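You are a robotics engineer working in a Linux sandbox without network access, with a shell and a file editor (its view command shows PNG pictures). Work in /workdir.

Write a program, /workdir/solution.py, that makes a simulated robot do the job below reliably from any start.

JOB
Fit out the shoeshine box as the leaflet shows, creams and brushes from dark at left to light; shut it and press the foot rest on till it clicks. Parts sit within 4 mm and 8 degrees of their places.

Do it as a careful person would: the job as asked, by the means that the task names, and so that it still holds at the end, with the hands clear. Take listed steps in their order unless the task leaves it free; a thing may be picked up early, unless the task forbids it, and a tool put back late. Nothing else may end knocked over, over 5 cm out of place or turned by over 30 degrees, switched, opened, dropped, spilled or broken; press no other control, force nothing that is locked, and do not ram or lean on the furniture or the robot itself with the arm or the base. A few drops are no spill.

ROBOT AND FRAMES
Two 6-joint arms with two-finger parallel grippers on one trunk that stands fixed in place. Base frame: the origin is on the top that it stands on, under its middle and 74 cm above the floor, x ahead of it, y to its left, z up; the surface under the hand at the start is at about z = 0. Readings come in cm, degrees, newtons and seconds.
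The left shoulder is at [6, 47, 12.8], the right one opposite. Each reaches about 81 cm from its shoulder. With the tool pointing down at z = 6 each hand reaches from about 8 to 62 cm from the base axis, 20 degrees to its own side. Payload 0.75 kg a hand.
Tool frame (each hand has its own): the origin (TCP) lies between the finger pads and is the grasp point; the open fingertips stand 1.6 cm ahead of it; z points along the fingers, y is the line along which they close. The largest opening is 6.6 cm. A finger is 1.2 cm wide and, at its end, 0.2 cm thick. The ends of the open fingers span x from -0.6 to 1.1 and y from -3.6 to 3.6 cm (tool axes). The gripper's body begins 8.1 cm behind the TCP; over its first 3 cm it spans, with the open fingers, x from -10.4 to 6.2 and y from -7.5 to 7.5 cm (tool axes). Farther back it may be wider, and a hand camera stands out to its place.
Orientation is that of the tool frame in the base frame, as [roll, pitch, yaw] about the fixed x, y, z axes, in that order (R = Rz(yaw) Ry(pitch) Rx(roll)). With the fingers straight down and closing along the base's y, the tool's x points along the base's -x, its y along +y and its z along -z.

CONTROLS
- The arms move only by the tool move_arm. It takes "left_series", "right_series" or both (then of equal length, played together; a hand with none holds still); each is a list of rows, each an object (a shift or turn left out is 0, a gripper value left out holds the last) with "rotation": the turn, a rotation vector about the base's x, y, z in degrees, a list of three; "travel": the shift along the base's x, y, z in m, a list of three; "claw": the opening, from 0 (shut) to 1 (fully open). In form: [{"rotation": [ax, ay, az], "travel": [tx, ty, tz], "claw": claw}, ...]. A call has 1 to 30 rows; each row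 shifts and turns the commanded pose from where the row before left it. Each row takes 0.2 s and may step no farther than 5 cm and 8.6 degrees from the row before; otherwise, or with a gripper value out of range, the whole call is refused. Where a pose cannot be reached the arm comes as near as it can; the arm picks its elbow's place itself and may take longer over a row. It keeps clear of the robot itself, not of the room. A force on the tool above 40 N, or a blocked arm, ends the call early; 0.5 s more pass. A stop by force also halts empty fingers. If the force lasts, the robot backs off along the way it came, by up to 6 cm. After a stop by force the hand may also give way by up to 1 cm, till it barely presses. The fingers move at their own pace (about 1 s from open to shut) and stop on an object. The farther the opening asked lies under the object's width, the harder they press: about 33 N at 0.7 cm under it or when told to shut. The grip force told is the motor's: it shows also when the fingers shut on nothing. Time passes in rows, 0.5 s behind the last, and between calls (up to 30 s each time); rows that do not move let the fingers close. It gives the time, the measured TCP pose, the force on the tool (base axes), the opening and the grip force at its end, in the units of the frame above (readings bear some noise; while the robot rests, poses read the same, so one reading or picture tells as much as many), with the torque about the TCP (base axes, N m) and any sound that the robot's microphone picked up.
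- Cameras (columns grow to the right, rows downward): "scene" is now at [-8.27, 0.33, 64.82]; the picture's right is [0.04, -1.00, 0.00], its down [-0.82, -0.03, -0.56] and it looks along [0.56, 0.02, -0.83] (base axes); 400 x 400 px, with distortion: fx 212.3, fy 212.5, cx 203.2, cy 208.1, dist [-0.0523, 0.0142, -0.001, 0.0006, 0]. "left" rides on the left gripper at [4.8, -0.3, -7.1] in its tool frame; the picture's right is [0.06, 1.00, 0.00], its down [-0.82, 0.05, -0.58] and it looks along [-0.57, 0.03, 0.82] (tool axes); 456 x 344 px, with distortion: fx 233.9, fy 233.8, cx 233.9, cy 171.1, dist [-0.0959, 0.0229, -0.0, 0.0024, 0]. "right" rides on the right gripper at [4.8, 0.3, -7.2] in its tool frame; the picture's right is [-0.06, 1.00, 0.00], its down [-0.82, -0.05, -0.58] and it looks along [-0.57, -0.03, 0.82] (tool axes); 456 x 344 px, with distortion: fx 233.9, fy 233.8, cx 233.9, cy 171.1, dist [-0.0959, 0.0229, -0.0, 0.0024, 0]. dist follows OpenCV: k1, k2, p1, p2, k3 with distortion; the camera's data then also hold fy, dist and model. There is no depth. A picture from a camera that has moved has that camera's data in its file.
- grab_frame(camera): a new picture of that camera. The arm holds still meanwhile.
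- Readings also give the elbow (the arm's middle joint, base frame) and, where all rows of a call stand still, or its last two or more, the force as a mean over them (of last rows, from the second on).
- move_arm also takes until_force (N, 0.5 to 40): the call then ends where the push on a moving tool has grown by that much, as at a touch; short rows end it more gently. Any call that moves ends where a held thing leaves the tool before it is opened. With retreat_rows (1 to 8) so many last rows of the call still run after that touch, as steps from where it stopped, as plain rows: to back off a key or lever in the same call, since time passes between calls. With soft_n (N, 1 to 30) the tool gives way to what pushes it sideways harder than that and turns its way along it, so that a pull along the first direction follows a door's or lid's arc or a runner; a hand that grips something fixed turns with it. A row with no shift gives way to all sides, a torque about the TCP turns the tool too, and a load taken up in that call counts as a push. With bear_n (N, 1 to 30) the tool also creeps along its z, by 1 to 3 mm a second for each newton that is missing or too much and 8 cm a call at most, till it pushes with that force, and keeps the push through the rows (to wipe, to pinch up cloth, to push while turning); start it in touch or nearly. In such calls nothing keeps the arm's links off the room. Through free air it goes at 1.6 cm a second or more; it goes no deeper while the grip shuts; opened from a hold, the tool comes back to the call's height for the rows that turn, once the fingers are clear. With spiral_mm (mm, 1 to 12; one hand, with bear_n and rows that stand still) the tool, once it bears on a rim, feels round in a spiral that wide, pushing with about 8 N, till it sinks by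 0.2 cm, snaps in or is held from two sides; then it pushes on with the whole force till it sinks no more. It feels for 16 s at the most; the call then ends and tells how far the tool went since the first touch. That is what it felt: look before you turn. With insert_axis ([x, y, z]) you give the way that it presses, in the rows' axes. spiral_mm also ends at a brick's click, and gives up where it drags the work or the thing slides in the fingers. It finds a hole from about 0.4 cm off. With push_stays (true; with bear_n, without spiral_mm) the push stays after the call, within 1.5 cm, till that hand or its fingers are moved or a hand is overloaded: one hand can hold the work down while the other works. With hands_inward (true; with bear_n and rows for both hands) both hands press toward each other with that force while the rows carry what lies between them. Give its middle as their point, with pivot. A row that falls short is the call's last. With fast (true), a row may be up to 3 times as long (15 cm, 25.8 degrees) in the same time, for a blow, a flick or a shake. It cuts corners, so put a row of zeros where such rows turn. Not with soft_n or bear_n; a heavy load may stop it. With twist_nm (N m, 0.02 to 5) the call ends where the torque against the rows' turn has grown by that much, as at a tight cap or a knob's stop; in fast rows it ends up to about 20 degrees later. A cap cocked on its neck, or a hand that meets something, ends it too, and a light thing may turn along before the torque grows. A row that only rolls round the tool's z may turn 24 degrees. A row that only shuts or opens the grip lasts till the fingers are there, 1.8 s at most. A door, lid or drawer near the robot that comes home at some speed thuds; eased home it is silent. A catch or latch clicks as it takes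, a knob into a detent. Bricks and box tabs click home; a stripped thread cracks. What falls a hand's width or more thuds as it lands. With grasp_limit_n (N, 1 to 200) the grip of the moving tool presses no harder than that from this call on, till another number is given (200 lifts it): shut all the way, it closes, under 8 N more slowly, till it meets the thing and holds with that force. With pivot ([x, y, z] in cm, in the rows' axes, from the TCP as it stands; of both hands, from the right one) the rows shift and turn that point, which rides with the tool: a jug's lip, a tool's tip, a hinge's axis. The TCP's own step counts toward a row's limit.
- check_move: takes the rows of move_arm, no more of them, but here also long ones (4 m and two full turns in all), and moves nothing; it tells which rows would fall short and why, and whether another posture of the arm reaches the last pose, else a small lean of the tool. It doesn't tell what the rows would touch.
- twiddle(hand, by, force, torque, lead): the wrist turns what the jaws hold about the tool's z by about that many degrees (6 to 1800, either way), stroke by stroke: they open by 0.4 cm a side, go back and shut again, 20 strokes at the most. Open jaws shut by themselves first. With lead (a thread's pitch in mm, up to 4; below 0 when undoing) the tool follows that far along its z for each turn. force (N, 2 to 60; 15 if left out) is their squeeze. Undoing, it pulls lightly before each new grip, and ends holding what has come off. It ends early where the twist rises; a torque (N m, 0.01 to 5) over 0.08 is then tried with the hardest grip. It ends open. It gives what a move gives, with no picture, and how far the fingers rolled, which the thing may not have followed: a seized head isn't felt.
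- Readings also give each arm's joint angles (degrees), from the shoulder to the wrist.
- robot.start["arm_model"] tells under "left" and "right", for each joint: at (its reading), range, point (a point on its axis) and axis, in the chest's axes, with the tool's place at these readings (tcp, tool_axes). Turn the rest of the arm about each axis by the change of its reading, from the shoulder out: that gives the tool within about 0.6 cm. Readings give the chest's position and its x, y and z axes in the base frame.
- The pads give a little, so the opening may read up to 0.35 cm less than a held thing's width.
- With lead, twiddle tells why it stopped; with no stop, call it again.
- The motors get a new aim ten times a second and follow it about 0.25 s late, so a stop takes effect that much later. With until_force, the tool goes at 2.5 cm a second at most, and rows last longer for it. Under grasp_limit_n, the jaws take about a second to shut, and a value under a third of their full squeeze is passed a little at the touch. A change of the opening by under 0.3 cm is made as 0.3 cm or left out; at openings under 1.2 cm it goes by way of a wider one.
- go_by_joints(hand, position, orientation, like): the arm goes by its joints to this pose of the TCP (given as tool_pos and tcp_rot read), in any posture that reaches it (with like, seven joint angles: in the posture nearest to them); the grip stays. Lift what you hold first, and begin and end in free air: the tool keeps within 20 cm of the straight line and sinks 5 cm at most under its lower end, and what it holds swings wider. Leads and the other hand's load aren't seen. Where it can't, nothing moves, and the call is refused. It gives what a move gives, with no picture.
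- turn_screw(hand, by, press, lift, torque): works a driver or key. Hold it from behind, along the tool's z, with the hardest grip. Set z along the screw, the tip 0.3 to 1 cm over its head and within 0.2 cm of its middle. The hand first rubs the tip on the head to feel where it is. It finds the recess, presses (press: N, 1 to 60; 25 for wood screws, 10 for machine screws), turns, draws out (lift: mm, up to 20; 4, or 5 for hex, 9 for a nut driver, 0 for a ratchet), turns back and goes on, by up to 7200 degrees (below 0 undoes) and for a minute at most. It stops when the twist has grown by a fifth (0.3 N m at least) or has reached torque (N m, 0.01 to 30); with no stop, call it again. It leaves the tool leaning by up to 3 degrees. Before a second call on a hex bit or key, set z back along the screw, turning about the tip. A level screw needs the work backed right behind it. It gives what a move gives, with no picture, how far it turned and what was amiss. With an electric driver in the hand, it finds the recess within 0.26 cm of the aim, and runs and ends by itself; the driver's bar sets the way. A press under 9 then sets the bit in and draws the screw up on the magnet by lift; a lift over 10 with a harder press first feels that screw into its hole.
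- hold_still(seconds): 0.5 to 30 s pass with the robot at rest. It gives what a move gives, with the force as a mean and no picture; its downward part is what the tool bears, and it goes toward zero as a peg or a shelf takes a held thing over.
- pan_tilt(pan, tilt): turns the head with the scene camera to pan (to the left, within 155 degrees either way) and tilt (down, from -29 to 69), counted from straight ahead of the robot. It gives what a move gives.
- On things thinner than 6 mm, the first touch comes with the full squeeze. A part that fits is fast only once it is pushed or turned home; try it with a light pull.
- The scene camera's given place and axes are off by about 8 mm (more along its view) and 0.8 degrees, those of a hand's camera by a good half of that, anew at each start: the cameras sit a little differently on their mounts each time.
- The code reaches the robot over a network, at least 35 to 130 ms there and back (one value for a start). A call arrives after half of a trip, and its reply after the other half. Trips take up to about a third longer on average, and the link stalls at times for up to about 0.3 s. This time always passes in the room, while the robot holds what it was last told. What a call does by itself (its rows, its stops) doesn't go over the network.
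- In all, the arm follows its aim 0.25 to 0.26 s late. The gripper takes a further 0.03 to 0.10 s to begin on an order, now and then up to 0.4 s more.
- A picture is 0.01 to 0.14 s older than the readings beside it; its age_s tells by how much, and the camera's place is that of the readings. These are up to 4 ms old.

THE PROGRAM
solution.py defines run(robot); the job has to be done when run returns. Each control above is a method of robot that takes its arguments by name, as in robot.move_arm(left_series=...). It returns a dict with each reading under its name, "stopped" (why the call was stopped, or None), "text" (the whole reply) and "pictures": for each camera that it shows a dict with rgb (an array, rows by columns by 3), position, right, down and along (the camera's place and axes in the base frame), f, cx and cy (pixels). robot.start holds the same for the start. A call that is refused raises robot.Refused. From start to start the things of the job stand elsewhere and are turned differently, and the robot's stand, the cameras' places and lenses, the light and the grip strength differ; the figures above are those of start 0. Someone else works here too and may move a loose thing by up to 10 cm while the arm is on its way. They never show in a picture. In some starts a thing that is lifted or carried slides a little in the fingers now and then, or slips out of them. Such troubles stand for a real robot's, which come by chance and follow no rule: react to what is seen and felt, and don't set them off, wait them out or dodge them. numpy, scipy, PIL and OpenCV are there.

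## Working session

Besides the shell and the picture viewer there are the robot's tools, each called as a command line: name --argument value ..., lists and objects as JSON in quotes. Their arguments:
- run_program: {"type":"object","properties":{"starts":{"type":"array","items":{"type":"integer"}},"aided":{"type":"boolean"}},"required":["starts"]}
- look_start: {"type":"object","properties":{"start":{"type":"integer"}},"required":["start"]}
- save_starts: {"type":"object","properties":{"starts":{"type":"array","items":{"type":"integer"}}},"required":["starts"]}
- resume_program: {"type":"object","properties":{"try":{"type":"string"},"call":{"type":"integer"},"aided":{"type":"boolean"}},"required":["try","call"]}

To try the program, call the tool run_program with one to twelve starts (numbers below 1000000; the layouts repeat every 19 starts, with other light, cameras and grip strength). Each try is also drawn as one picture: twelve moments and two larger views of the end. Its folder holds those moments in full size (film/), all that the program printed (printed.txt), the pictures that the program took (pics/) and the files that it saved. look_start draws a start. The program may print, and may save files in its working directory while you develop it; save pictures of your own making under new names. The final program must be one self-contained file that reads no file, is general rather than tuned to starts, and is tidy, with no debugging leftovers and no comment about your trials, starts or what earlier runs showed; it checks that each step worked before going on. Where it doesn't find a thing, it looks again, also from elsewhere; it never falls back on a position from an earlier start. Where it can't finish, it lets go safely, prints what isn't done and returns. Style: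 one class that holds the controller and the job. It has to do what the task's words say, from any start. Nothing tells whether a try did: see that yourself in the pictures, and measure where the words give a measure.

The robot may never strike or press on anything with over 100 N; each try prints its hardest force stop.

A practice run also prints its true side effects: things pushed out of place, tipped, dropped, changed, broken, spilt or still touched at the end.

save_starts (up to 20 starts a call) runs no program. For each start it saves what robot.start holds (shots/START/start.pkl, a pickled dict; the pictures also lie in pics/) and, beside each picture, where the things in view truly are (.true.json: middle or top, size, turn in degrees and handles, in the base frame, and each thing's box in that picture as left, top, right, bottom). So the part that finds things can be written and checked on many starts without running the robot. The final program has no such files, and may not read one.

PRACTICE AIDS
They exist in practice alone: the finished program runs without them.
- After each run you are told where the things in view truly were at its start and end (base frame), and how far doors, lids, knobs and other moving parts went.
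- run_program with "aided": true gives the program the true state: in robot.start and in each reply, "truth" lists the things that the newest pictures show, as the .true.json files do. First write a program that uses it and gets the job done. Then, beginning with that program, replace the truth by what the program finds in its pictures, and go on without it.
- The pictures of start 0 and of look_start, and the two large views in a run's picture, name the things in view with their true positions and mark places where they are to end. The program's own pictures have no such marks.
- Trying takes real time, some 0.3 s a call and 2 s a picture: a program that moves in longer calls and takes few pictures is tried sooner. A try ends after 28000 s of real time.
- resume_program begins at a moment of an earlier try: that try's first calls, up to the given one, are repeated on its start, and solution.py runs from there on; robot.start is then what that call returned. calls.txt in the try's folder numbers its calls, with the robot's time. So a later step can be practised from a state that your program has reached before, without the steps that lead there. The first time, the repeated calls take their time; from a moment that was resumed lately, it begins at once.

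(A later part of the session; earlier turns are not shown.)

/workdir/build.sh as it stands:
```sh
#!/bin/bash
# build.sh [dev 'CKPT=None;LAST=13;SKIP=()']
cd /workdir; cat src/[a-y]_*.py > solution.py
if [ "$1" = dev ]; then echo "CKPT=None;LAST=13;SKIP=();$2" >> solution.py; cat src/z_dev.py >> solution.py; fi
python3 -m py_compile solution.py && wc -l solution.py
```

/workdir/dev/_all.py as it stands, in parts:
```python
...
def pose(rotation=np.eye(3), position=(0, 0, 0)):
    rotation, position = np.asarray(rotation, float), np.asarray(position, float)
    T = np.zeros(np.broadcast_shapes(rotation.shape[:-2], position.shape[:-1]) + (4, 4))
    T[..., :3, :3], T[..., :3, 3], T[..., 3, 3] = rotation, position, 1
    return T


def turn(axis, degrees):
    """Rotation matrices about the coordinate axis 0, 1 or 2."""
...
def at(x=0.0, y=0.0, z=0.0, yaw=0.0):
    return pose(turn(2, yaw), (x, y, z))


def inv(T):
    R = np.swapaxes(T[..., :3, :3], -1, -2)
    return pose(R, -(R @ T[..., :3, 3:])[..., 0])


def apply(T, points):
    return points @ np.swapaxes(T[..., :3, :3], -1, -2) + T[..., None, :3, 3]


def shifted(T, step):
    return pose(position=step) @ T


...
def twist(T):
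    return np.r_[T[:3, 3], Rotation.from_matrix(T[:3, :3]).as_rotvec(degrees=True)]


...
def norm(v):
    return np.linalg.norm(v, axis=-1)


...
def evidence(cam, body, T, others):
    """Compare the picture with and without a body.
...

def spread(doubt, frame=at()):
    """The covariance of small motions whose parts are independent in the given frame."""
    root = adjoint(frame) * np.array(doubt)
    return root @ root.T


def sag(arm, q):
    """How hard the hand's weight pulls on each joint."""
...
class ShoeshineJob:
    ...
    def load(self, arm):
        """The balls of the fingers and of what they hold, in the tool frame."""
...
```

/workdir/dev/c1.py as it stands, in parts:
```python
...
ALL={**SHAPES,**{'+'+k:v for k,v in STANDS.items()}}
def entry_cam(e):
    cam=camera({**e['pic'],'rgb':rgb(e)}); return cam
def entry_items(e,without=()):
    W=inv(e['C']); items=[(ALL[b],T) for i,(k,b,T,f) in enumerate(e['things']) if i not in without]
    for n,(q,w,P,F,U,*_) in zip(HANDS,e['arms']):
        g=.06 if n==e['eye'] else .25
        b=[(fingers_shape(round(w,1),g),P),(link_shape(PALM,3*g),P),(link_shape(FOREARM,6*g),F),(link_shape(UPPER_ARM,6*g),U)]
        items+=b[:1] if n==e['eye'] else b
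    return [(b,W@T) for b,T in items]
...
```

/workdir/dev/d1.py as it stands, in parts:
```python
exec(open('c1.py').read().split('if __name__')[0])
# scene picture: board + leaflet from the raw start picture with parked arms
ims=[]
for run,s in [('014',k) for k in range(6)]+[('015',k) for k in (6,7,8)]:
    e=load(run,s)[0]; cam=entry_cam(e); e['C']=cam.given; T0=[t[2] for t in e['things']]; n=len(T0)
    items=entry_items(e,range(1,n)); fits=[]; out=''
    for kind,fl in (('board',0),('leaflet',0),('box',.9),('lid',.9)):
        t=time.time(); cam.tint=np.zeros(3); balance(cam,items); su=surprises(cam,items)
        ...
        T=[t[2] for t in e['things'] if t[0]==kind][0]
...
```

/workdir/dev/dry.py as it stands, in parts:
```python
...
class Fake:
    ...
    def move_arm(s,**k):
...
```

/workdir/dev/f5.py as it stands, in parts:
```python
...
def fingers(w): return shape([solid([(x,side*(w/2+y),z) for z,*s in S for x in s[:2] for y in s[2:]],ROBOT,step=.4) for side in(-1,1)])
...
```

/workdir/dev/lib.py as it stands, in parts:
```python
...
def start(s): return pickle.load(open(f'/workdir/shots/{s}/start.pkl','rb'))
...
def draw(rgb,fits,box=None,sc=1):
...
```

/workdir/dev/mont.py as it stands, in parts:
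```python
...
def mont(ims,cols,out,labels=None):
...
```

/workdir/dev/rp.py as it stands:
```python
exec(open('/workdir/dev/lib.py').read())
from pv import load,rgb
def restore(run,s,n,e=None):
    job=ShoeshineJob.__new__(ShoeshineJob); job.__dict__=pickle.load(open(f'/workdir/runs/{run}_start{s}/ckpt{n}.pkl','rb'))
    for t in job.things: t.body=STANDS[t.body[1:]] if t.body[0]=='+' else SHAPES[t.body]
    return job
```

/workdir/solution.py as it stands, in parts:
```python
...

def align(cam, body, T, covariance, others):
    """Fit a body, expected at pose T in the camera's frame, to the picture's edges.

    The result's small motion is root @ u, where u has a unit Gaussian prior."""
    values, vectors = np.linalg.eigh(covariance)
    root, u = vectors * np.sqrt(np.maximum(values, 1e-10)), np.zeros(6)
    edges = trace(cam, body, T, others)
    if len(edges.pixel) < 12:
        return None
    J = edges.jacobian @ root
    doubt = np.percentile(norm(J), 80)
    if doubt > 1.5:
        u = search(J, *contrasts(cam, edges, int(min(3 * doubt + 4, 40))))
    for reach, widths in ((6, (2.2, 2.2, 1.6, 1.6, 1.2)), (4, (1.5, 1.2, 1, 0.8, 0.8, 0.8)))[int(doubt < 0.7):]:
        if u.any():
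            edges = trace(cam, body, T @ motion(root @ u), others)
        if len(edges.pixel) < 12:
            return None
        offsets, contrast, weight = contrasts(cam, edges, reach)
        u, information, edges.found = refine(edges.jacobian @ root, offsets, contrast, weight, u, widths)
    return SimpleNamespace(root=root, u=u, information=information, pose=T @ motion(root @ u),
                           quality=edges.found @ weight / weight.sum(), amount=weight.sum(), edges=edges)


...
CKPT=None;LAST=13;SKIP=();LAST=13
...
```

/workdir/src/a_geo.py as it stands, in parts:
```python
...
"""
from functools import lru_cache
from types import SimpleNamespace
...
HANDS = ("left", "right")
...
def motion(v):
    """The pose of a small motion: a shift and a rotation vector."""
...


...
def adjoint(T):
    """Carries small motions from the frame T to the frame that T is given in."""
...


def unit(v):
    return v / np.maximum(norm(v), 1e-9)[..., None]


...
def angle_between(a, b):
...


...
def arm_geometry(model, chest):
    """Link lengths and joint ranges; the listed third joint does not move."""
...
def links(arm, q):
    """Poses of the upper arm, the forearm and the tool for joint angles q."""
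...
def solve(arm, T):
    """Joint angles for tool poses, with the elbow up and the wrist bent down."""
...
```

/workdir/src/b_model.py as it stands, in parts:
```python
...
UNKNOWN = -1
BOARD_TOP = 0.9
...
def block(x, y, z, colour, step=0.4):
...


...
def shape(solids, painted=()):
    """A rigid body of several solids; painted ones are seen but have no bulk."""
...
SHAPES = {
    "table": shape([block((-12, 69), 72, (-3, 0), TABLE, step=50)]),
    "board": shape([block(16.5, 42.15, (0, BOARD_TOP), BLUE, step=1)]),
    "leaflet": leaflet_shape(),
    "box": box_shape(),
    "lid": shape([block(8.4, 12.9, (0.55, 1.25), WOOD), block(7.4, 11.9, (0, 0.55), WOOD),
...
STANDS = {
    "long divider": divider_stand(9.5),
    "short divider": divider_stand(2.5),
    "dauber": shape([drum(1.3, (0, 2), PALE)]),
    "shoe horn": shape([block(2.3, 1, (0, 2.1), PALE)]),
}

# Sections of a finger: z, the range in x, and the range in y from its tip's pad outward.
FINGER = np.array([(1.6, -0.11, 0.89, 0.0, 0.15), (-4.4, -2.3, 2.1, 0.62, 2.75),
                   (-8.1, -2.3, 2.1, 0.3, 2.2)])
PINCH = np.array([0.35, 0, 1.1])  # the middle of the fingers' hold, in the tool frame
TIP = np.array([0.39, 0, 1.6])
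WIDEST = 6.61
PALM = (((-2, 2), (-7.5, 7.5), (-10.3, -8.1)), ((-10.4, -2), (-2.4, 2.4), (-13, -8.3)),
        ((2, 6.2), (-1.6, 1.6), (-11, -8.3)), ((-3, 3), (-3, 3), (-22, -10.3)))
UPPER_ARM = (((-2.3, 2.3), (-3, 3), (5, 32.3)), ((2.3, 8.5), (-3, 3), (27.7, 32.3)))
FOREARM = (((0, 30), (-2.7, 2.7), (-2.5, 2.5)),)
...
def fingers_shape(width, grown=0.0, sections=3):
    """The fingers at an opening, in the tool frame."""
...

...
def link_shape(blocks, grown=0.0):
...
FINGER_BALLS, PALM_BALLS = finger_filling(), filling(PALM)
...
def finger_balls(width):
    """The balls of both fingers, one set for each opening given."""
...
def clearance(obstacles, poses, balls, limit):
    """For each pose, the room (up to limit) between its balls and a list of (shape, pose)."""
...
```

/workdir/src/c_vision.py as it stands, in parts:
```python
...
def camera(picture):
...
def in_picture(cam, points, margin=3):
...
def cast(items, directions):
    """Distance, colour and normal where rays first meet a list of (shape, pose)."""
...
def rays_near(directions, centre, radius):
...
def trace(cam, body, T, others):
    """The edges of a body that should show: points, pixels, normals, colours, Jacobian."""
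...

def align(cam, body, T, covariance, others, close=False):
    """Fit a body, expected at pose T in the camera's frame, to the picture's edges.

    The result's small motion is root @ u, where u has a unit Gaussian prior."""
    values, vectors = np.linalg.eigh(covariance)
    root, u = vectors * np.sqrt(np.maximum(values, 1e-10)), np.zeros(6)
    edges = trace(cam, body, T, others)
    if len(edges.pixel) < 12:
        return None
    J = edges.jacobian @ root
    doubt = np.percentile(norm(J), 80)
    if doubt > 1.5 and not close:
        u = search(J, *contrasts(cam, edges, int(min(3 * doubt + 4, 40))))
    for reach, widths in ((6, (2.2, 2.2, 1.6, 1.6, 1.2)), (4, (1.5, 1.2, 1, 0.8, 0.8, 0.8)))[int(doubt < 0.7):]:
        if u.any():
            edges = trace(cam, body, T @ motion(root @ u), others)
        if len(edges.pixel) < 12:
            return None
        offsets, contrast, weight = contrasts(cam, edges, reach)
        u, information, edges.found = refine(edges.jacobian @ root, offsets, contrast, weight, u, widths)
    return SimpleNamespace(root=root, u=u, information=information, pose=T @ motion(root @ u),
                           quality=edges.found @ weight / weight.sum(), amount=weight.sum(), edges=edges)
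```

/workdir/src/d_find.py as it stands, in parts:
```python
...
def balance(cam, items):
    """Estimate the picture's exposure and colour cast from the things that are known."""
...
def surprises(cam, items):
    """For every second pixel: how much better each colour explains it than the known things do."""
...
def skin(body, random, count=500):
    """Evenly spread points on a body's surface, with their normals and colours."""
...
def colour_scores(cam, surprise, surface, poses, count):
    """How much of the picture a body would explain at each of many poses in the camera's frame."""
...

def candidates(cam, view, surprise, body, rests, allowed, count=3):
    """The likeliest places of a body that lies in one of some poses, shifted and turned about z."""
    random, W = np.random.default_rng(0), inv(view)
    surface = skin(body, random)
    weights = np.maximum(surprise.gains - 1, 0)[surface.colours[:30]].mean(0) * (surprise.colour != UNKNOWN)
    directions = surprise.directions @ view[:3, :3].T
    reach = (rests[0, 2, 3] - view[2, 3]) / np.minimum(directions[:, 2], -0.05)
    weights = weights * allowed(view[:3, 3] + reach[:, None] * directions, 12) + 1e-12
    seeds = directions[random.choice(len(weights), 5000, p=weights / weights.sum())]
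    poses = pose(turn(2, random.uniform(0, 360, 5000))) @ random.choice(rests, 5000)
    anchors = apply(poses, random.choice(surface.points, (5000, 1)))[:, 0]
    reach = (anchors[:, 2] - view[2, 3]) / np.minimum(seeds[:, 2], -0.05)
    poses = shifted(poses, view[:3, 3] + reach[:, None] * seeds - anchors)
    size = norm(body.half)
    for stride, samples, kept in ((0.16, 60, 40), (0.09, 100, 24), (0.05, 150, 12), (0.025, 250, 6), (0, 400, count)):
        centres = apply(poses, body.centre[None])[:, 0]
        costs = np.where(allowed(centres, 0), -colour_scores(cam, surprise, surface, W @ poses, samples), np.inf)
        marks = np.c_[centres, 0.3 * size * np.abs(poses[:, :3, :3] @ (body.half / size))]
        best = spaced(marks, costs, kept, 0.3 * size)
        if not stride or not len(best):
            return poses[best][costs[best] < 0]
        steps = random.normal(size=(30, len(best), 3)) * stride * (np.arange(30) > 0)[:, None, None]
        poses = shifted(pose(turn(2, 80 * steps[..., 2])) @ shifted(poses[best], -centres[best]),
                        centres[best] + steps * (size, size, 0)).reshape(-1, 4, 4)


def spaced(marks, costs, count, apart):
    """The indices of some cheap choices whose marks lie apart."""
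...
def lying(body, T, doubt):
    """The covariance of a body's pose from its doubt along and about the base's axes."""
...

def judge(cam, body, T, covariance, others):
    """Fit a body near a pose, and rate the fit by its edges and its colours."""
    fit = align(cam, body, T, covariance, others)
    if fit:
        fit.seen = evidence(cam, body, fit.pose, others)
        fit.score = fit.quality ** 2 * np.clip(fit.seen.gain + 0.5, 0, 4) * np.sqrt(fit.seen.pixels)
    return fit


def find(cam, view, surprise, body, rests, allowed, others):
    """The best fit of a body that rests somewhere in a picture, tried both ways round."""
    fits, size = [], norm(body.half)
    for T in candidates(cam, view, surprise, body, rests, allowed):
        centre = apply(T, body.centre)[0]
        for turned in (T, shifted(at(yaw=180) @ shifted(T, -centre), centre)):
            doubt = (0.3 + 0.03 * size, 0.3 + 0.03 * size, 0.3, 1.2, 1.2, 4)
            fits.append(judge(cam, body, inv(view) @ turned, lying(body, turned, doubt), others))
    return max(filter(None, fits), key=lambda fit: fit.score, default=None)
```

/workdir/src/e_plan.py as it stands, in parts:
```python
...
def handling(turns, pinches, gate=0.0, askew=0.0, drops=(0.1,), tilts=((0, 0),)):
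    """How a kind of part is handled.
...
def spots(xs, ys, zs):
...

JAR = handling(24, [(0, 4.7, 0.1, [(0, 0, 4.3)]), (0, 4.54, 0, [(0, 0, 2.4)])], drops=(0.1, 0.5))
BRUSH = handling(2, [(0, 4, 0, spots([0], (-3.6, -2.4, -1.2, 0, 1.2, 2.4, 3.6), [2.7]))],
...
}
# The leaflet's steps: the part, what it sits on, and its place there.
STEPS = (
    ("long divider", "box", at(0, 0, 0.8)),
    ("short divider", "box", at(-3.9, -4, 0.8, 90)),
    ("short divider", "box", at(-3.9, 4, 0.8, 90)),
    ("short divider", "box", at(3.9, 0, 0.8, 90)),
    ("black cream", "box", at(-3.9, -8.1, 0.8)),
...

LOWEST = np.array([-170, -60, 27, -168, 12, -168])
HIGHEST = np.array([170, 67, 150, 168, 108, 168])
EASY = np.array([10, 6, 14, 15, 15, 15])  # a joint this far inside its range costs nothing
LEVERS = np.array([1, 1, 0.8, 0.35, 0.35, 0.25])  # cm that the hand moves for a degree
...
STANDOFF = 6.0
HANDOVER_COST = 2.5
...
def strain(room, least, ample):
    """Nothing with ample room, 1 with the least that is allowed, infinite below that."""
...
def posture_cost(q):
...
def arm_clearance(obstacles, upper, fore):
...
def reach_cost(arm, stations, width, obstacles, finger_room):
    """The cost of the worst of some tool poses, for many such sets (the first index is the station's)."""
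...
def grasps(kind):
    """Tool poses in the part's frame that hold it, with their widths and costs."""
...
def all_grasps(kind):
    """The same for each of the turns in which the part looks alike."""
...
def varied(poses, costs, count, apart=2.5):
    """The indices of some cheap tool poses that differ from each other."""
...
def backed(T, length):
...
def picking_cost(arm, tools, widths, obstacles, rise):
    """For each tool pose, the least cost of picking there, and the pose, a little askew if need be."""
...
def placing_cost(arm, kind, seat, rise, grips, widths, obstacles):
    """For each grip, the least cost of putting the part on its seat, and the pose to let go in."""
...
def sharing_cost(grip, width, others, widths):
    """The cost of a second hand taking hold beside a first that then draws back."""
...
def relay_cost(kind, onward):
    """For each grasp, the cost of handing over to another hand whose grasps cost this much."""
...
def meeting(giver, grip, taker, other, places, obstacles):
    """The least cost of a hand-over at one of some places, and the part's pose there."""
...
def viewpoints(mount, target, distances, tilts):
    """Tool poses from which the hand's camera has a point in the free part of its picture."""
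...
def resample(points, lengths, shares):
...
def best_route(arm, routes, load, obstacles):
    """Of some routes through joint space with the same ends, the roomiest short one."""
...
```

View /workdir/pics/m.png

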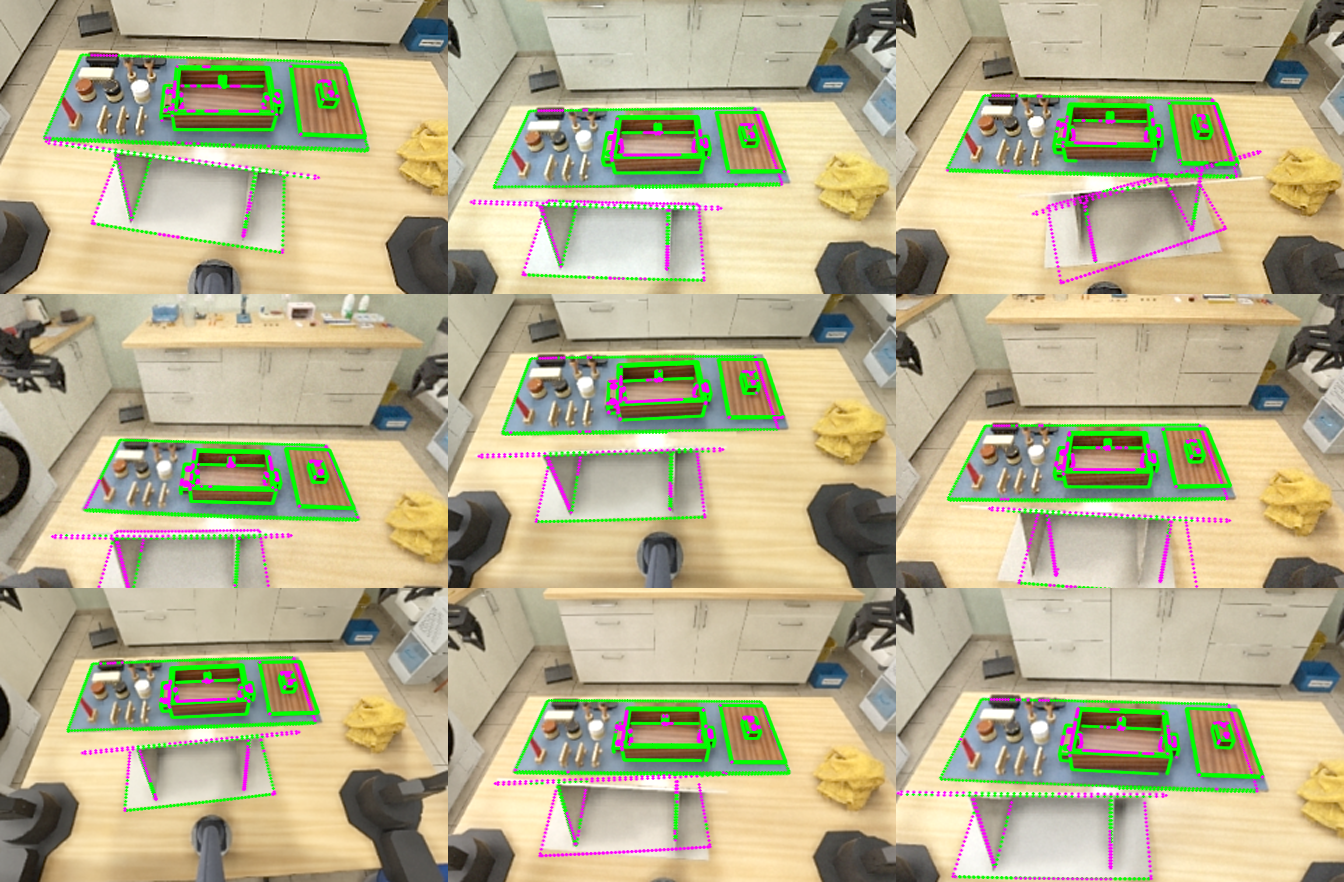

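```bash
cd /workdir; python3 - <<'E'
s=open('src/d_find.py').read()
s=s.replace('''        poses = shifted(pose(turn(2, 80 * steps[..., 2])) @ shifted(poses[best], -centres[best]),
                        centres[best] + steps * (size, size, 0)).reshape(-1, 4, 4)
''','''        poses = slid(body, poses[best], steps * (size, size, 80)).reshape(-1, 4, 4)


def slid(body, T, steps):
    """Poses of a body after shifts along x and y and turns about the vertical through its middle."""
    centre = apply(T, body.centre[None])[..., 0, :]
    return shifted(pose(turn(2, steps[..., 2])) @ shifted(T, -centre), centre + steps * (1, 1, 0))


def polish(view, surprise, body, T):
    """Slide a body to where its outline covers most of what is unexplained."""
    W, size = inv(view), norm(body.half)
    cells = rays_near(surprise.directions, apply(W @ T, body.centre)[0], 1.3 * size)
    cells = np.random.default_rng(0).permutation(cells)[:5000]

    def covered(place):
        depth, colour, _ = cast([(body, W @ place)], surprise.directions[cells])
        return surprise.gains[colour, cells] @ ((colour != UNKNOWN) & (depth < surprise.depth[cells] + 0.5))

    best, stride = covered(T), 0.1
    for _ in range(20):
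        trials = slid(body, T, np.r_[np.eye(3), -np.eye(3)] * stride * (size, size, 60))
        scores = [covered(trial) for trial in trials]
        if max(scores) > best:
            best, T = max(scores), trials[np.argmax(scores)]
        elif stride < 0.03:
            break
        else:
            stride /= 2
    return T
''')
a=s.index('def find(')
s=s[:a]+'''def find(cam, view, surprise, body, rests, allowed, others):
    """The best fit of a body that rests somewhere in a picture, tried both ways round."""
    fits, size = [], norm(body.half)
    for rank, T in enumerate(candidates(cam, view, surprise, body, rests, allowed)):
        for turned in slid(body, T, np.outer((0, 180), Z)):
            rest = polish(view, surprise, body, turned) if size > 20 or not rank else turned
            doubt = (0.3 + 0.03 * size, 0.3 + 0.03 * size, 0.3, 1.2, 1.2, 4)
            fit = judge(cam, body, inv(view) @ rest, lying(body, rest, doubt), others)
            if fit:
                fit.rest = rest
                fits.append(fit)
    return max(fits, key=lambda fit: fit.score, default=None)
'''
open('src/d_find.py','w').write(s)
E
cd dev; python3 d1.py | cut -d'|' -f1,2,3
cat > d2.py <<'E'
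exec(open('c1.py').read().split('if __name__')[0])
KINDS=['long divider','black brush','cream brush','foot rest','black cream','brown cream','white cream','dauber','shoe horn','short divider']
UP={k:shape(SHAPES[k].solids+STANDS[k].solids) if k in STANDS else SHAPES[k] for k in KINDS}
ims=[]
for run,s in [('014',int(a)) for a in sys.argv[1:]]:
  L=load(run,s)
  for e in L[1:5]:
    cam=entry_cam(e); n=len(e['things']); C=e['C']; t0=time.time()
    items=entry_items(e,[i for i,t in enumerate(e['things']) if t[0] not in ('table','board','leaflet','box','lid')]); B=[t[2] for t in e['things'] if t[0]=='board'][0]
    ok=lambda p,m:(np.abs(apply(inv(B),p)[:,:2])<SHAPES['board'].half[:2]+m).all(1)
    balance(cam,items); su=surprises(cam,items); fits=[]; print(s,e['eye'],cam.tint)
    for kind in KINDS:
        f=find(cam,C,su,UP[kind],at(z=.9)[None],ok,items)
        if not f: continue
        d=min((twist(inv(t[2])@C@f.pose) for t in e['things'] if t[0]==kind),key=lambda d:norm(d[:2]))
        if f.quality>.35 and f.seen.gain>.5 or norm(d[:2])<1: print('   %-14s %s q%.2f n%.0f g%.1f px%d sh%.2f sc%.0f %s'%(kind,d[[0,1,5]].round(1),f.quality,f.amount,f.seen.gain,f.seen.pixels,f.seen.share,f.score,'' if norm(d[:2])<1 else 'WRONG')); fits.append(f)
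    print('  %.1fs'%(time.time()-t0)); ims.append(np.array(draw(rgb(e),fits)))
mont(ims,2,'/workdir/pics/m.png')
E
python3 d2.py 2
```

```text
0  | board [-0.9  0.5  0.3] q0.70 g1.2 sh1.00 0.6s | leaflet [-0.5  1.  -0.2] q0.48 g3.8 sh1.00 0.6s 
1  | board [0.7 2.8 0.9] q0.66 g1.3 sh0.99 0.5s | leaflet [0.2 1.6 0.9] q0.39 g3.9 sh1.00 0.9s 
2  | board [  0.5   2.6 179.7] q0.65 g1.1 sh0.99 0.6s | leaflet [0.6 1.7 0. ] q0.45 g3.7 sh1.00 0.7s 
3  | board [-0.5 -1.7  0.3] q0.63 g1.2 sh1.00 0.6s | leaflet [-0.6 -1.5 -0.3] q0.39 g3.9 sh1.00 0.9s 
4  | board [  0.8   1.7 179.3] q0.65 g1.3 sh0.99 0.7s | leaflet [-0.1  0.5 -0.3] q0.40 g3.8 sh1.00 0.7s 
5  | board [ 1.   1.7 -0.7] q0.66 g1.2 sh0.99 0.6s | leaflet [ 0.5  0.8 -0.8] q0.42 g3.9 sh1.00 0.7s 
6  | board [ 0.6  1.  -0.2] q0.67 g1.2 sh0.99 0.6s | leaflet [ 0.4  0.3 -0.4] q0.42 g3.7 sh1.00 0.6s 
7  | board [ 0.1 -0.4 -0.1] q0.65 g1.2 sh1.00 0.6s | leaflet [ 0.5  0.1 -0.5] q0.43 g3.7 sh1.00 0.8s 
8  | board [  1.6   1.3 179. ] q0.63 g1.2 sh0.99 0.6s | leaflet [ 1.3  0.4 -0.4] q0.40 g3.9 sh1.00 0.8s 
2 left [0.2  0.07 0.01]
   black brush    [ 0.1 -0.   0.2] q0.70 n29 g2.8 px1822 sh0.77 sc70 
   cream brush    [  0.1  -0.  179.7] q0.69 n47 g3.2 px2232 sh0.73 sc83 
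   foot rest      [-0.   0.  -0.1] q0.59 n68 g2.5 px1604 sh1.00 sc41 
   black cream    [ -0.1   0.1 -92.5] q0.67 n63 g2.0 px1965 sh1.00 sc51 
   brown cream    [  -0.1   -0.  -115.6] q0.75 n55 g2.2 px2228 sh1.00 sc72 
   white cream    [ -0.    0.  -61.3] q0.68 n61 g4.1 px1715 sh0.96 sc76 
   dauber         [   0.1   -0.1 -170.5] q0.63 n47 g2.5 px875 sh1.00 sc35 
   short divider  [-0.   0.   0.5] q0.66 n39 g2.9 px1108 sh0.54 sc49 
  3.1s
2 left [0.16 0.08 0.01]
   long divider   [-0.2  0.1  0.5] q0.51 n94 g2.8 px1960 sh0.92 sc37 
   foot rest      [ 0.6  1.2 13. ] q0.40 n18 g1.7 px992 sh0.32 sc11 WRONG
   brown cream    [ -0.1 -16.   98.5] q0.47 n67 g0.7 px3336 sh1.00 sc16 WRONG
   white cream    [ -0.   -0.  -70.9] q0.76 n72 g4.2 px3344 sh1.00 sc134 
   dauber         [ 0.  -0.  50.3] q0.64 n56 g2.4 px1900 sh0.86 sc53 
   short divider  [-15.6 -24.1  87. ] q0.38 n34 g3.0 px717 sh0.88 sc14 WRONG
  2.7s
2 right [0.31 0.09 0.02]
  2.6s
2 right [0.22 0.09 0.  ]
   long divider   [-0.4 -0.5 -0.6] q0.63 n87 g2.6 px1880 sh0.80 sc54 
   black brush    [ -1.2 -14.8  29. ] q0.48 n20 g1.5 px604 sh0.80 sc11 WRONG
   foot rest      [ 0.1  0.  -0.4] q0.70 n27 g2.6 px409 sh0.85 sc30 
   black cream    [ 11.1 -11.5  45.8] q0.38 n8 g2.4 px302 sh0.53 sc7 WRONG
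   brown cream    [ -11.3  -14.3 -175. ] q0.42 n21 g1.3 px542 sh0.66 sc7 WRONG
   short divider  [-28.8 -24.2  98.8] q0.45 n30 g2.6 px810 sh0.86 sc18 WRONG
  2.5s
```

```bash
cd /workdir/dev; cat > d3.py <<'E'
exec(open('c1.py').read().split('if __name__')[0])
import collections
R=collections.defaultdict(list); rg=np.random.default_rng(0)
for run,s in [('014',k) for k in (0,1,3,4)]+[('015',7),('015',1)]:
  L=load(run,s)
  for e in L[::7]:
    cam=entry_cam(e); W=inv(e['C']); balance(cam,entry_items(e))
    for i,(k,b,T,f) in enumerate(e['things']):
        if k in('table','stand'): continue
        pl='free' if T[2,3]<1.1 else 'in/held'
        if not in_picture(cam,apply(W@T,ALL[b].samples[::5,0])).any(): continue
        o=entry_items(e,[i]); ev=evidence(cam,ALL[b],W@T,o)
        if ev.pixels>100 and ev.share>.25:
            R[k,pl].append((f[0] if f and f[1]>10 else np.nan,ev.gain))
            if pl=='free' and k not in('board',):
                a=rg.uniform(0,6.3); T2=shifted(T,np.array([np.cos(a),np.sin(a),0])*rg.uniform(3,8)); j=judge(cam,ALL[b],W@T2,spread((.2,.2,.1,.5,.5,1)),o)
                if j and j.seen.pixels>100 and j.seen.share>.25: R[k,'moved'].append((j.quality if j.amount>10 else np.nan,j.seen.gain))
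for k in sorted(R):
    a=np.array(R[k]); p=(1,5,50) if k[1]!='moved' else (50,90,99); print('%-14s %-8s %3d'%(*k,len(a)),'q',np.nanpercentile(a[:,0],p),'g',np.percentile(a[:,1],p).round(1))
E
time python3 d3.py 2>/dev/null
```

```text
black brush    free      28 q [0.06 0.16 0.58] g [0.8 1.  1.6]
black brush    in/held    3 q [0.25 0.27 0.43] g [1.8 1.9 2.4]
black brush    moved     20 q [0.15 0.23 0.3 ] g [0.  1.4 1.8]
black cream    free      26 q [0.61 0.69 0.77] g [1.5 1.5 1.8]
black cream    in/held   14 q [0.24 0.24 0.48] g [-0.2  0.5  1.8]
black cream    moved     24 q [0.12 0.22 0.38] g [-1.4  0.3  1. ]
board          free      14 q [0.64 0.65 0.68] g [3.1 3.2 4.2]
box            free      85 q [0.45 0.5  0.62] g [1.2 1.3 1.7]
box            moved     75 q [0.16 0.26 0.44] g [1.  1.9 2.4]
brown cream    free      31 q [0.32 0.51 0.74] g [-0.   0.2  1.1]
brown cream    in/held   11 q [0.26 0.26 0.42] g [0.3 0.3 0.8]
brown cream    moved     21 q [0.1  0.23 0.34] g [-1.3 -0.1  0.3]
cream brush    free      35 q [0.39 0.4  0.51] g [0.  0.3 2.6]
cream brush    in/held    2 q [0.5  0.5  0.52] g [1.1 1.2 1.5]
cream brush    moved     24 q [0.08 0.21 0.24] g [0.2 2.  2.9]
dauber         free      48 q [0.14 0.46 0.65] g [-1.  -0.1  0.7]
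dauber         in/held   15 q [0.3  0.32 0.41] g [-0.2 -0.   1.8]
dauber         moved     34 q [0.11 0.3  0.37] g [-1.2 -0.4  0.1]
foot rest      free      23 q [0.44 0.45 0.64] g [0.5 0.7 2.1]
foot rest      in/held   35 q [0.17 0.37 0.52] g [0.6 1.1 2.5]
foot rest      moved     19 q [0.18 0.31 0.38] g [-0.8  1.   2.2]
leaflet        free      16 q [0.22 0.24 0.43] g [1.9 1.9 2.3]
leaflet        moved     11 q [0.12 0.2  0.23] g [2.  2.5 2.8]
lid            free      18 q [0.42 0.44 0.58] g [0.1 0.2 2.3]
lid            in/held   38 q [0.36 0.39 0.55] g [0.  0.1 0.2]
lid            moved     11 q [0.19 0.28 0.35] g [1.1 1.7 2.1]
long divider   free      19 q [0.32 0.34 0.54] g [1.5 1.9 2.2]
long divider   in/held   68 q [0.25 0.31 0.71] g [0.4 1.4 2.5]
long divider   moved     10 q [0.19 0.27 0.27] g [0.6 2.1 2.3]
shoe horn      free      17 q [0.68 0.74 0.81] g [1.  1.  1.6]
shoe horn      in/held    2 q [0.16 0.16 0.16] g [-0.  -0.   0.1]
shoe horn      moved     13 q [0.1  0.3  0.78] g [-0.8  1.2  1.6]
short divider  free      57 q [0.51 0.58 0.75] g [-0.   0.6  1.7]
short divider  in/held   87 q [0.16 0.19 0.69] g [0.  0.3 1.6]
short divider  moved     49 q [0.15 0.44 0.64] g [-1.3  0.1  0.9]
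white cream    free      29 q [0.44 0.56 0.64] g [2.  2.1 3.4]
white cream    in/held    6 q [0.58 0.6  0.72] g [1.1 1.3 2.1]
white cream    moved     23 q [0.08 0.17 0.19] g [-1.3  1.1  1.5]
real	0m15.537s
user	0m24.756s
sys	0m0.110s
```

```bash
cd /workdir; cp -r src /workdir/dev/src_ctx4; python3 - <<'E'
s=open('src/d_find.py').read()
a=s.index('def candidates('); b=s.index('def slid(')
s=s[:a]+'''def candidates(cam, view, surprise, body, rests, ground, count=3):
    """The likeliest poses of a body that lies in one of some attitudes, turned about z, on the ground."""
    random, W, eye = np.random.default_rng(0), inv(view), view[:3, 3]
    surface, size = skin(body, random), norm(body.half)
    directions = surprise.directions @ view[:3, :3].T
    floors = ground(eye + surprise.depth[:, None] * directions, 6)
    weights = np.maximum(surprise.gains - 1, 0)[surface.colours[:30]].mean(0) * np.isfinite(floors) + 1e-12
    seeds = random.choice(len(weights), 5000, p=weights / weights.sum())
    poses = pose(turn(2, random.uniform(0, 360, len(seeds)))) @ random.choice(rests, len(seeds))
    anchors = apply(poses, random.choice(surface.points, (len(seeds), 1)))[:, 0]
    reach = (anchors[:, 2] + np.maximum(floors[seeds], 0) - eye[2]) / np.minimum(directions[seeds, 2], -0.05)
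    poses = shifted(poses, (eye + reach[:, None] * directions[seeds] - anchors) * (1, 1, 0))
    for stride, samples, kept in ((0.16, 60, 40), (0.09, 100, 24), (0.05, 150, 12), (0.025, 250, 6), (0, 400, count)):
        centres = apply(poses, body.centre[None])[:, 0]
        floors = ground(centres, 0)
        laid = shifted(poses, np.maximum(floors, 0)[:, None] * Z)
        costs = np.where(np.isfinite(floors), -colour_scores(cam, surprise, surface, W @ laid, samples), np.inf)
        marks = np.c_[centres, 0.3 * np.abs(poses[:, :3, :3] @ body.half)]
        best = spaced(marks, np.where(costs < 0, costs, np.inf), kept, 0.3 * size)
        if not stride or not len(best):
            return laid[best]
        steps = random.normal(size=(30, len(best), 3)) * stride * (np.arange(30) > 0)[:, None, None]
        poses = slid(body, poses[best], steps * (size, size, 80)).reshape(-1, 4, 4)


@lru_cache(maxsize=None)
def rests_of(kind):
    """The poses in which a part can lie on the plane z = 0; half of them are upright."""
    body = SHAPES[kind]
    planes = np.unique(np.round(ConvexHull(body.corners).equations, 3) + 0.0, axis=0)
    gaps = planes[:, :3] @ body.centre + planes[:, 3]
    feet = body.centre - gaps[:, None] * planes[:, :3]
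    outside = (feet @ planes[:, :3].T + planes[:, 3] + 0.01 > 0).sum(1) > 1
    rests = [pose(Rotation.align_vectors(-Z, plane[:3])[0].as_matrix(), -plane[3] * Z) for plane in planes[~outside]]
    return np.array(rests + [at()] * len(rests))


'''+s[b:]
s=s.replace('def find(cam, view, surprise, body, rests, allowed, others):','def find(cam, view, surprise, body, rests, ground, others):').replace('rests, allowed)):','rests, ground)):')
s=s.replace('''            doubt = (0.3 + 0.03 * size, 0.3 + 0.03 * size, 0.3, 1.2, 1.2, 4)
            fit = judge(cam, body, inv(view) @ rest, lying(body, rest, doubt), others)
            if fit:
                fit.rest = rest
                fits.append(fit)
    return max(fits, key=lambda fit: fit.score, default=None)
''','''            fits.append(judge(cam, view, body, rest, others))
    return max(filter(None, fits), key=lambda fit: fit.score, default=None)


def convincing(fit, kind):
    least = 0.33 if kind == "leaflet" else 0.48
    return bool(fit) and fit.quality > least and fit.seen.gain > 0.3 and fit.seen.share > 0.55 and fit.score > 20
''')
a=s.index('def judge('); b=s.index('def find(')
s=s[:a]+'''def judge(cam, view, body, rest, others):
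    """Fit a body near a pose in the base frame, and rate the fit by its edges and its colours."""
    slack = 0.3 + 0.03 * norm(body.half)
    fit = align(cam, body, inv(view) @ rest, lying(body, rest, (slack, slack, 0.3, 1.2, 1.2, 4)), others)
    if fit:
        fit.rest, fit.seen = rest, evidence(cam, body, fit.pose, others)
        fit.score = fit.quality ** 2 * np.clip(fit.seen.gain + 0.5, 0, 4) * np.sqrt(fit.seen.pixels)
    return fit


'''+s[b:]
open('src/d_find.py','w').write(s)

s=open('src/a_geo.py').read()
s=s.replace('from functools import lru_cache','from collections import Counter\nfrom functools import lru_cache')
s=s.replace('''def unit(v):''','''def spread(doubt, frame=at()):
    """The covariance of small motions whose parts are independent in the given frame."""
    root = adjoint(frame) * np.array(doubt)
    return root @ root.T


def unit(v):''')
open('src/a_geo.py','w').write(s)

s=open('src/c_vision.py').read()
s=s.replace('def align(cam, body, T, covariance, others, close=False):','def align(cam, body, T, covariance, others):').replace(' and not close:',':')
open('src/c_vision.py','w').write(s)

s=open('src/b_model.py').read()
s=s.replace('''
# Sections of a finger''','''# Room that is left alone: over the board while things on it are unknown, and the table beside it.
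OVER_BOARD = shape([block(16.5, 42.15, (0, 11.5), UNKNOWN, step=50)])
BESIDE_BOARD = shape([block(25, y, (0, 7), UNKNOWN, step=50) for y in ((-80, -49), (49, 80))])

# Sections of a finger''')
open('src/b_model.py','w').write(s)

s=open('src/e_plan.py').read()
a=s.index('JAR = handling'); b=s.index("# The leaflet's steps")
s=s[:a]+'''def edgewise(ys):
    """Pinches for a divider that lies on its side."""
    return (2, 4, FALLEN, spots((-0.55, 0.55), ys, [2]))


FALLEN = 3.0  # the cost of a pinch that is meant for a part that has fallen over
JAR = handling(24, [(0, 4.7, 0.1, [(0, 0, 4.3)]), (0, 4.54, 0, [(0, 0, 2.4)]), (0, 4.54, FALLEN, [(0, 0, 0.9)])],
               drops=(0.1, 0.5))
BRUSH = handling(2, [(0, 4, 0, spots([0], (-3.6, -2.4, -1.2, 0, 1.2, 2.4, 3.6), [2.7])),
                     (2, 3.4, FALLEN, spots([0], (-3, 0, 3), [1.7]))],
                 drops=(0.1, 0.5, 0.9), tilts=[(1, tilt) for tilt in (0, -3, 3, -6, 6)])
HANDLING = {
    "long divider": handling(1, [(0, 0.6, 0, spots([0], (-10.5, -9, -7.5, -6.5, 6.5, 7.5, 9, 10.5), (2, 2.8))),
                                 (2, 4, FALLEN, spots([0], (-10, -6.5, -2, 2, 6.5, 10), [2]))],
                             gate=4.1, askew=15, drops=(0.1, 1.5)),
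    "short divider": handling(2, [(0, 0.6, 0, spots([0], (-2.6, -1.3, 0, 1.3, 2.6), (2, 2.8))), edgewise((-2, 0, 2))],
                              gate=4.1, drops=(0.1, 1.5)),
    "black cream": JAR, "brown cream": JAR, "white cream": JAR,
    "black brush": BRUSH, "cream brush": BRUSH,
    "lid": handling(2, [(0, 4, 0, spots([0], (-1, 0, 1), [2.8]))], gate=0.55, drops=(0,)),
    "foot rest": handling(1, [(0, 4, 0, spots([0], (-2.6, -1.8), [1.1])), (0, 5, 0.5, spots([0], (1.4, 2.2), [1.5])),
                              (2, 2.1, FALLEN, spots([0], (0, 2), [1.05]))], gate=1.05, drops=(0.3,)),
    "dauber": handling(24, [(0, 2.5, 0, [(0, 0, 6.9)]), (0, 1.16, 0.5, [(0, 0, 4)])],
                       gate=2.5, drops=(0.1, 1)),
    "shoe horn": handling(2, [(1, 0.4, 0, spots([0], [0], (3.5, 5, 6.5, 8, 9.2))),
                              (0, 3, FALLEN, spots([0], (-0.65, 0.65), [2]))], gate=3.5, drops=(0.1, 1.5)),
}
'''+s[b:]
s=s.replace('''
LOWEST = ''','''WANTED = Counter(["board", "leaflet", "box"] + [kind for kind, _, _ in STEPS])

LOWEST = ''',1)
open('src/e_plan.py','w').write(s)
E
cat > src/f_job.py <<'E'


# ------------------------------------------------------------- the controller

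PLAY = 0.7 * np.array([0.25, 0.85, 0.7, 0.2, 0.3, 0.25])  # how far friction holds each joint back
ARM_DOUBT = (1, 1, 1, 3, 3, 3, 1)  # the offsets of the six joints, and the sag
MOUNT_DOUBT = (0.28, 0.28, 0.4, 0.45, 0.45, 0.45)
HEAD_DOUBT = (0.6, 0.6, 0.9, 0.7, 0.7, 0.7)
PARKED = np.array([0, -5, 72, 0, 85, 0])
GAZES = ((0, 56), (0, 66), (0, 44), (30, 56), (-30, 56))
PUSH = 1.1  # how far the hand is commanded beyond a touch while it feels a part in
SETBACKS = 8  # for one step, before the job is given up


def sag(arm, q):
    """How hard the hand's weight pulls on each joint."""
    heights = links(arm, q[..., None, :] + 0.01 * np.eye(7, 6, -1))[2][..., 2, 3]
    return (heights[..., :1] - heights[..., 1:]) / 0.01


def tool_reading(reply, name):
    rotation = Rotation.from_euler("xyz", reply[name + "_tcp_rot"], degrees=True)
    return pose(rotation.as_matrix(), reply[name + "_tool_pos"])


def foot_corners(body):
    return body.half * np.array([(1, 1, 0), (-1, 1, 0), (1, -1, 0), (-1, -1, 0)])


def outline(body, count=120):
    """Some points on a body's edges, as balls of no size."""
    points = body.samples[::max(1, len(body.samples) // count), 0]
    return np.c_[points, np.zeros(len(points))]


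def in_hand(thing, doubt):
    """The covariance of a held part's pose from its doubt about the fingers' hold."""
    return spread(doubt, inv(thing.local) @ at(*PINCH))


class ShoeshineJob:
    """Keeps track of the scene, moves the arms and works through the leaflet's steps.

    Whatever goes wrong raises a RuntimeError; the hands then draw back, the scene is
    looked over again, and the step goes on from where things are."""

    def __init__(self, robot):
        self.robot, start = robot, robot.start
        self.random = np.random.default_rng(0)
        self.covariance, self.nodes, self.things = np.zeros((0, 0)), [], []
        self.done, self.setbacks, self.clicked = set(), 0, False
        self.moved, self.last_seen, self.surveyed = None, None, False
        self.arms = [self.add_arm(name, start) for name in HANDS]
        self.arms[0].other, self.arms[1].other = self.arms[::-1]
        given = camera(start["pictures"]["scene"]).given
        self.head = self.add_node(None, given, spread(HEAD_DOUBT), name="scene", given=given)
        self.table = self.add_thing("table", SHAPES["table"], at(), np.zeros((6, 6)))

    # ------------------------------------------------------------ the filter

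    def extend(self, covariance):
        size = len(self.covariance)
        self.covariance = block_diag(self.covariance, covariance)
        return slice(size, len(self.covariance))

    def add_node(self, parent, local, covariance, **fields):
        """A frame whose uncertain pose is given in its parent's frame."""
        node = SimpleNamespace(parent=parent, local=local, index=self.extend(covariance), **fields)
        self.nodes.append(node)
        return node

    def add_thing(self, kind, body, local, covariance):
        thing = self.add_node(None, local, covariance, kind=kind, body=body, step=None,
                              sure=kind not in WANTED, misses=0, votes=0.0, quality=0.0)
        self.things.append(thing)
        return thing

    def forget(self, thing):
        """A thing is not where it was thought to be, and has to be found again."""
        self.last_seen = apply(self.place_of(thing), thing.body.centre)[0]
        self.things = [other for other in self.things if other is not thing]
        self.done.discard(thing.step)
        self.moved = thing.kind

    def thing(self, kind):
        for thing in self.things:
            if thing.kind == kind:
                return thing
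        raise RuntimeError(f"the {kind} is not to be seen")

    def missing(self):
        return list(WANTED - Counter(thing.kind for thing in self.things))

    def add_arm(self, name, start):
        arm = arm_geometry(start["arm_model"][name], np.array(start["chest position"]))
        arm.name, arm.held, arm.width = name, None, start[name + "_gripper_width"]
        arm.index, arm.errors = self.extend(np.diag(np.square(ARM_DOUBT))), np.zeros(7)
        arm.reading = arm.command = solve(arm, tool_reading(start, name))
        arm.lead, arm.side, arm.adrift = np.zeros(6), np.zeros(6), True
        arm.lens = camera(start["pictures"][name])
        arm.mount = inv(tool_reading(start, name)) @ arm.lens.given
        arm.eye = self.add_node(arm, arm.mount, spread(MOUNT_DOUBT), name=name)
        self.refresh(arm)
        return arm

    def offsets(self, arm, q):
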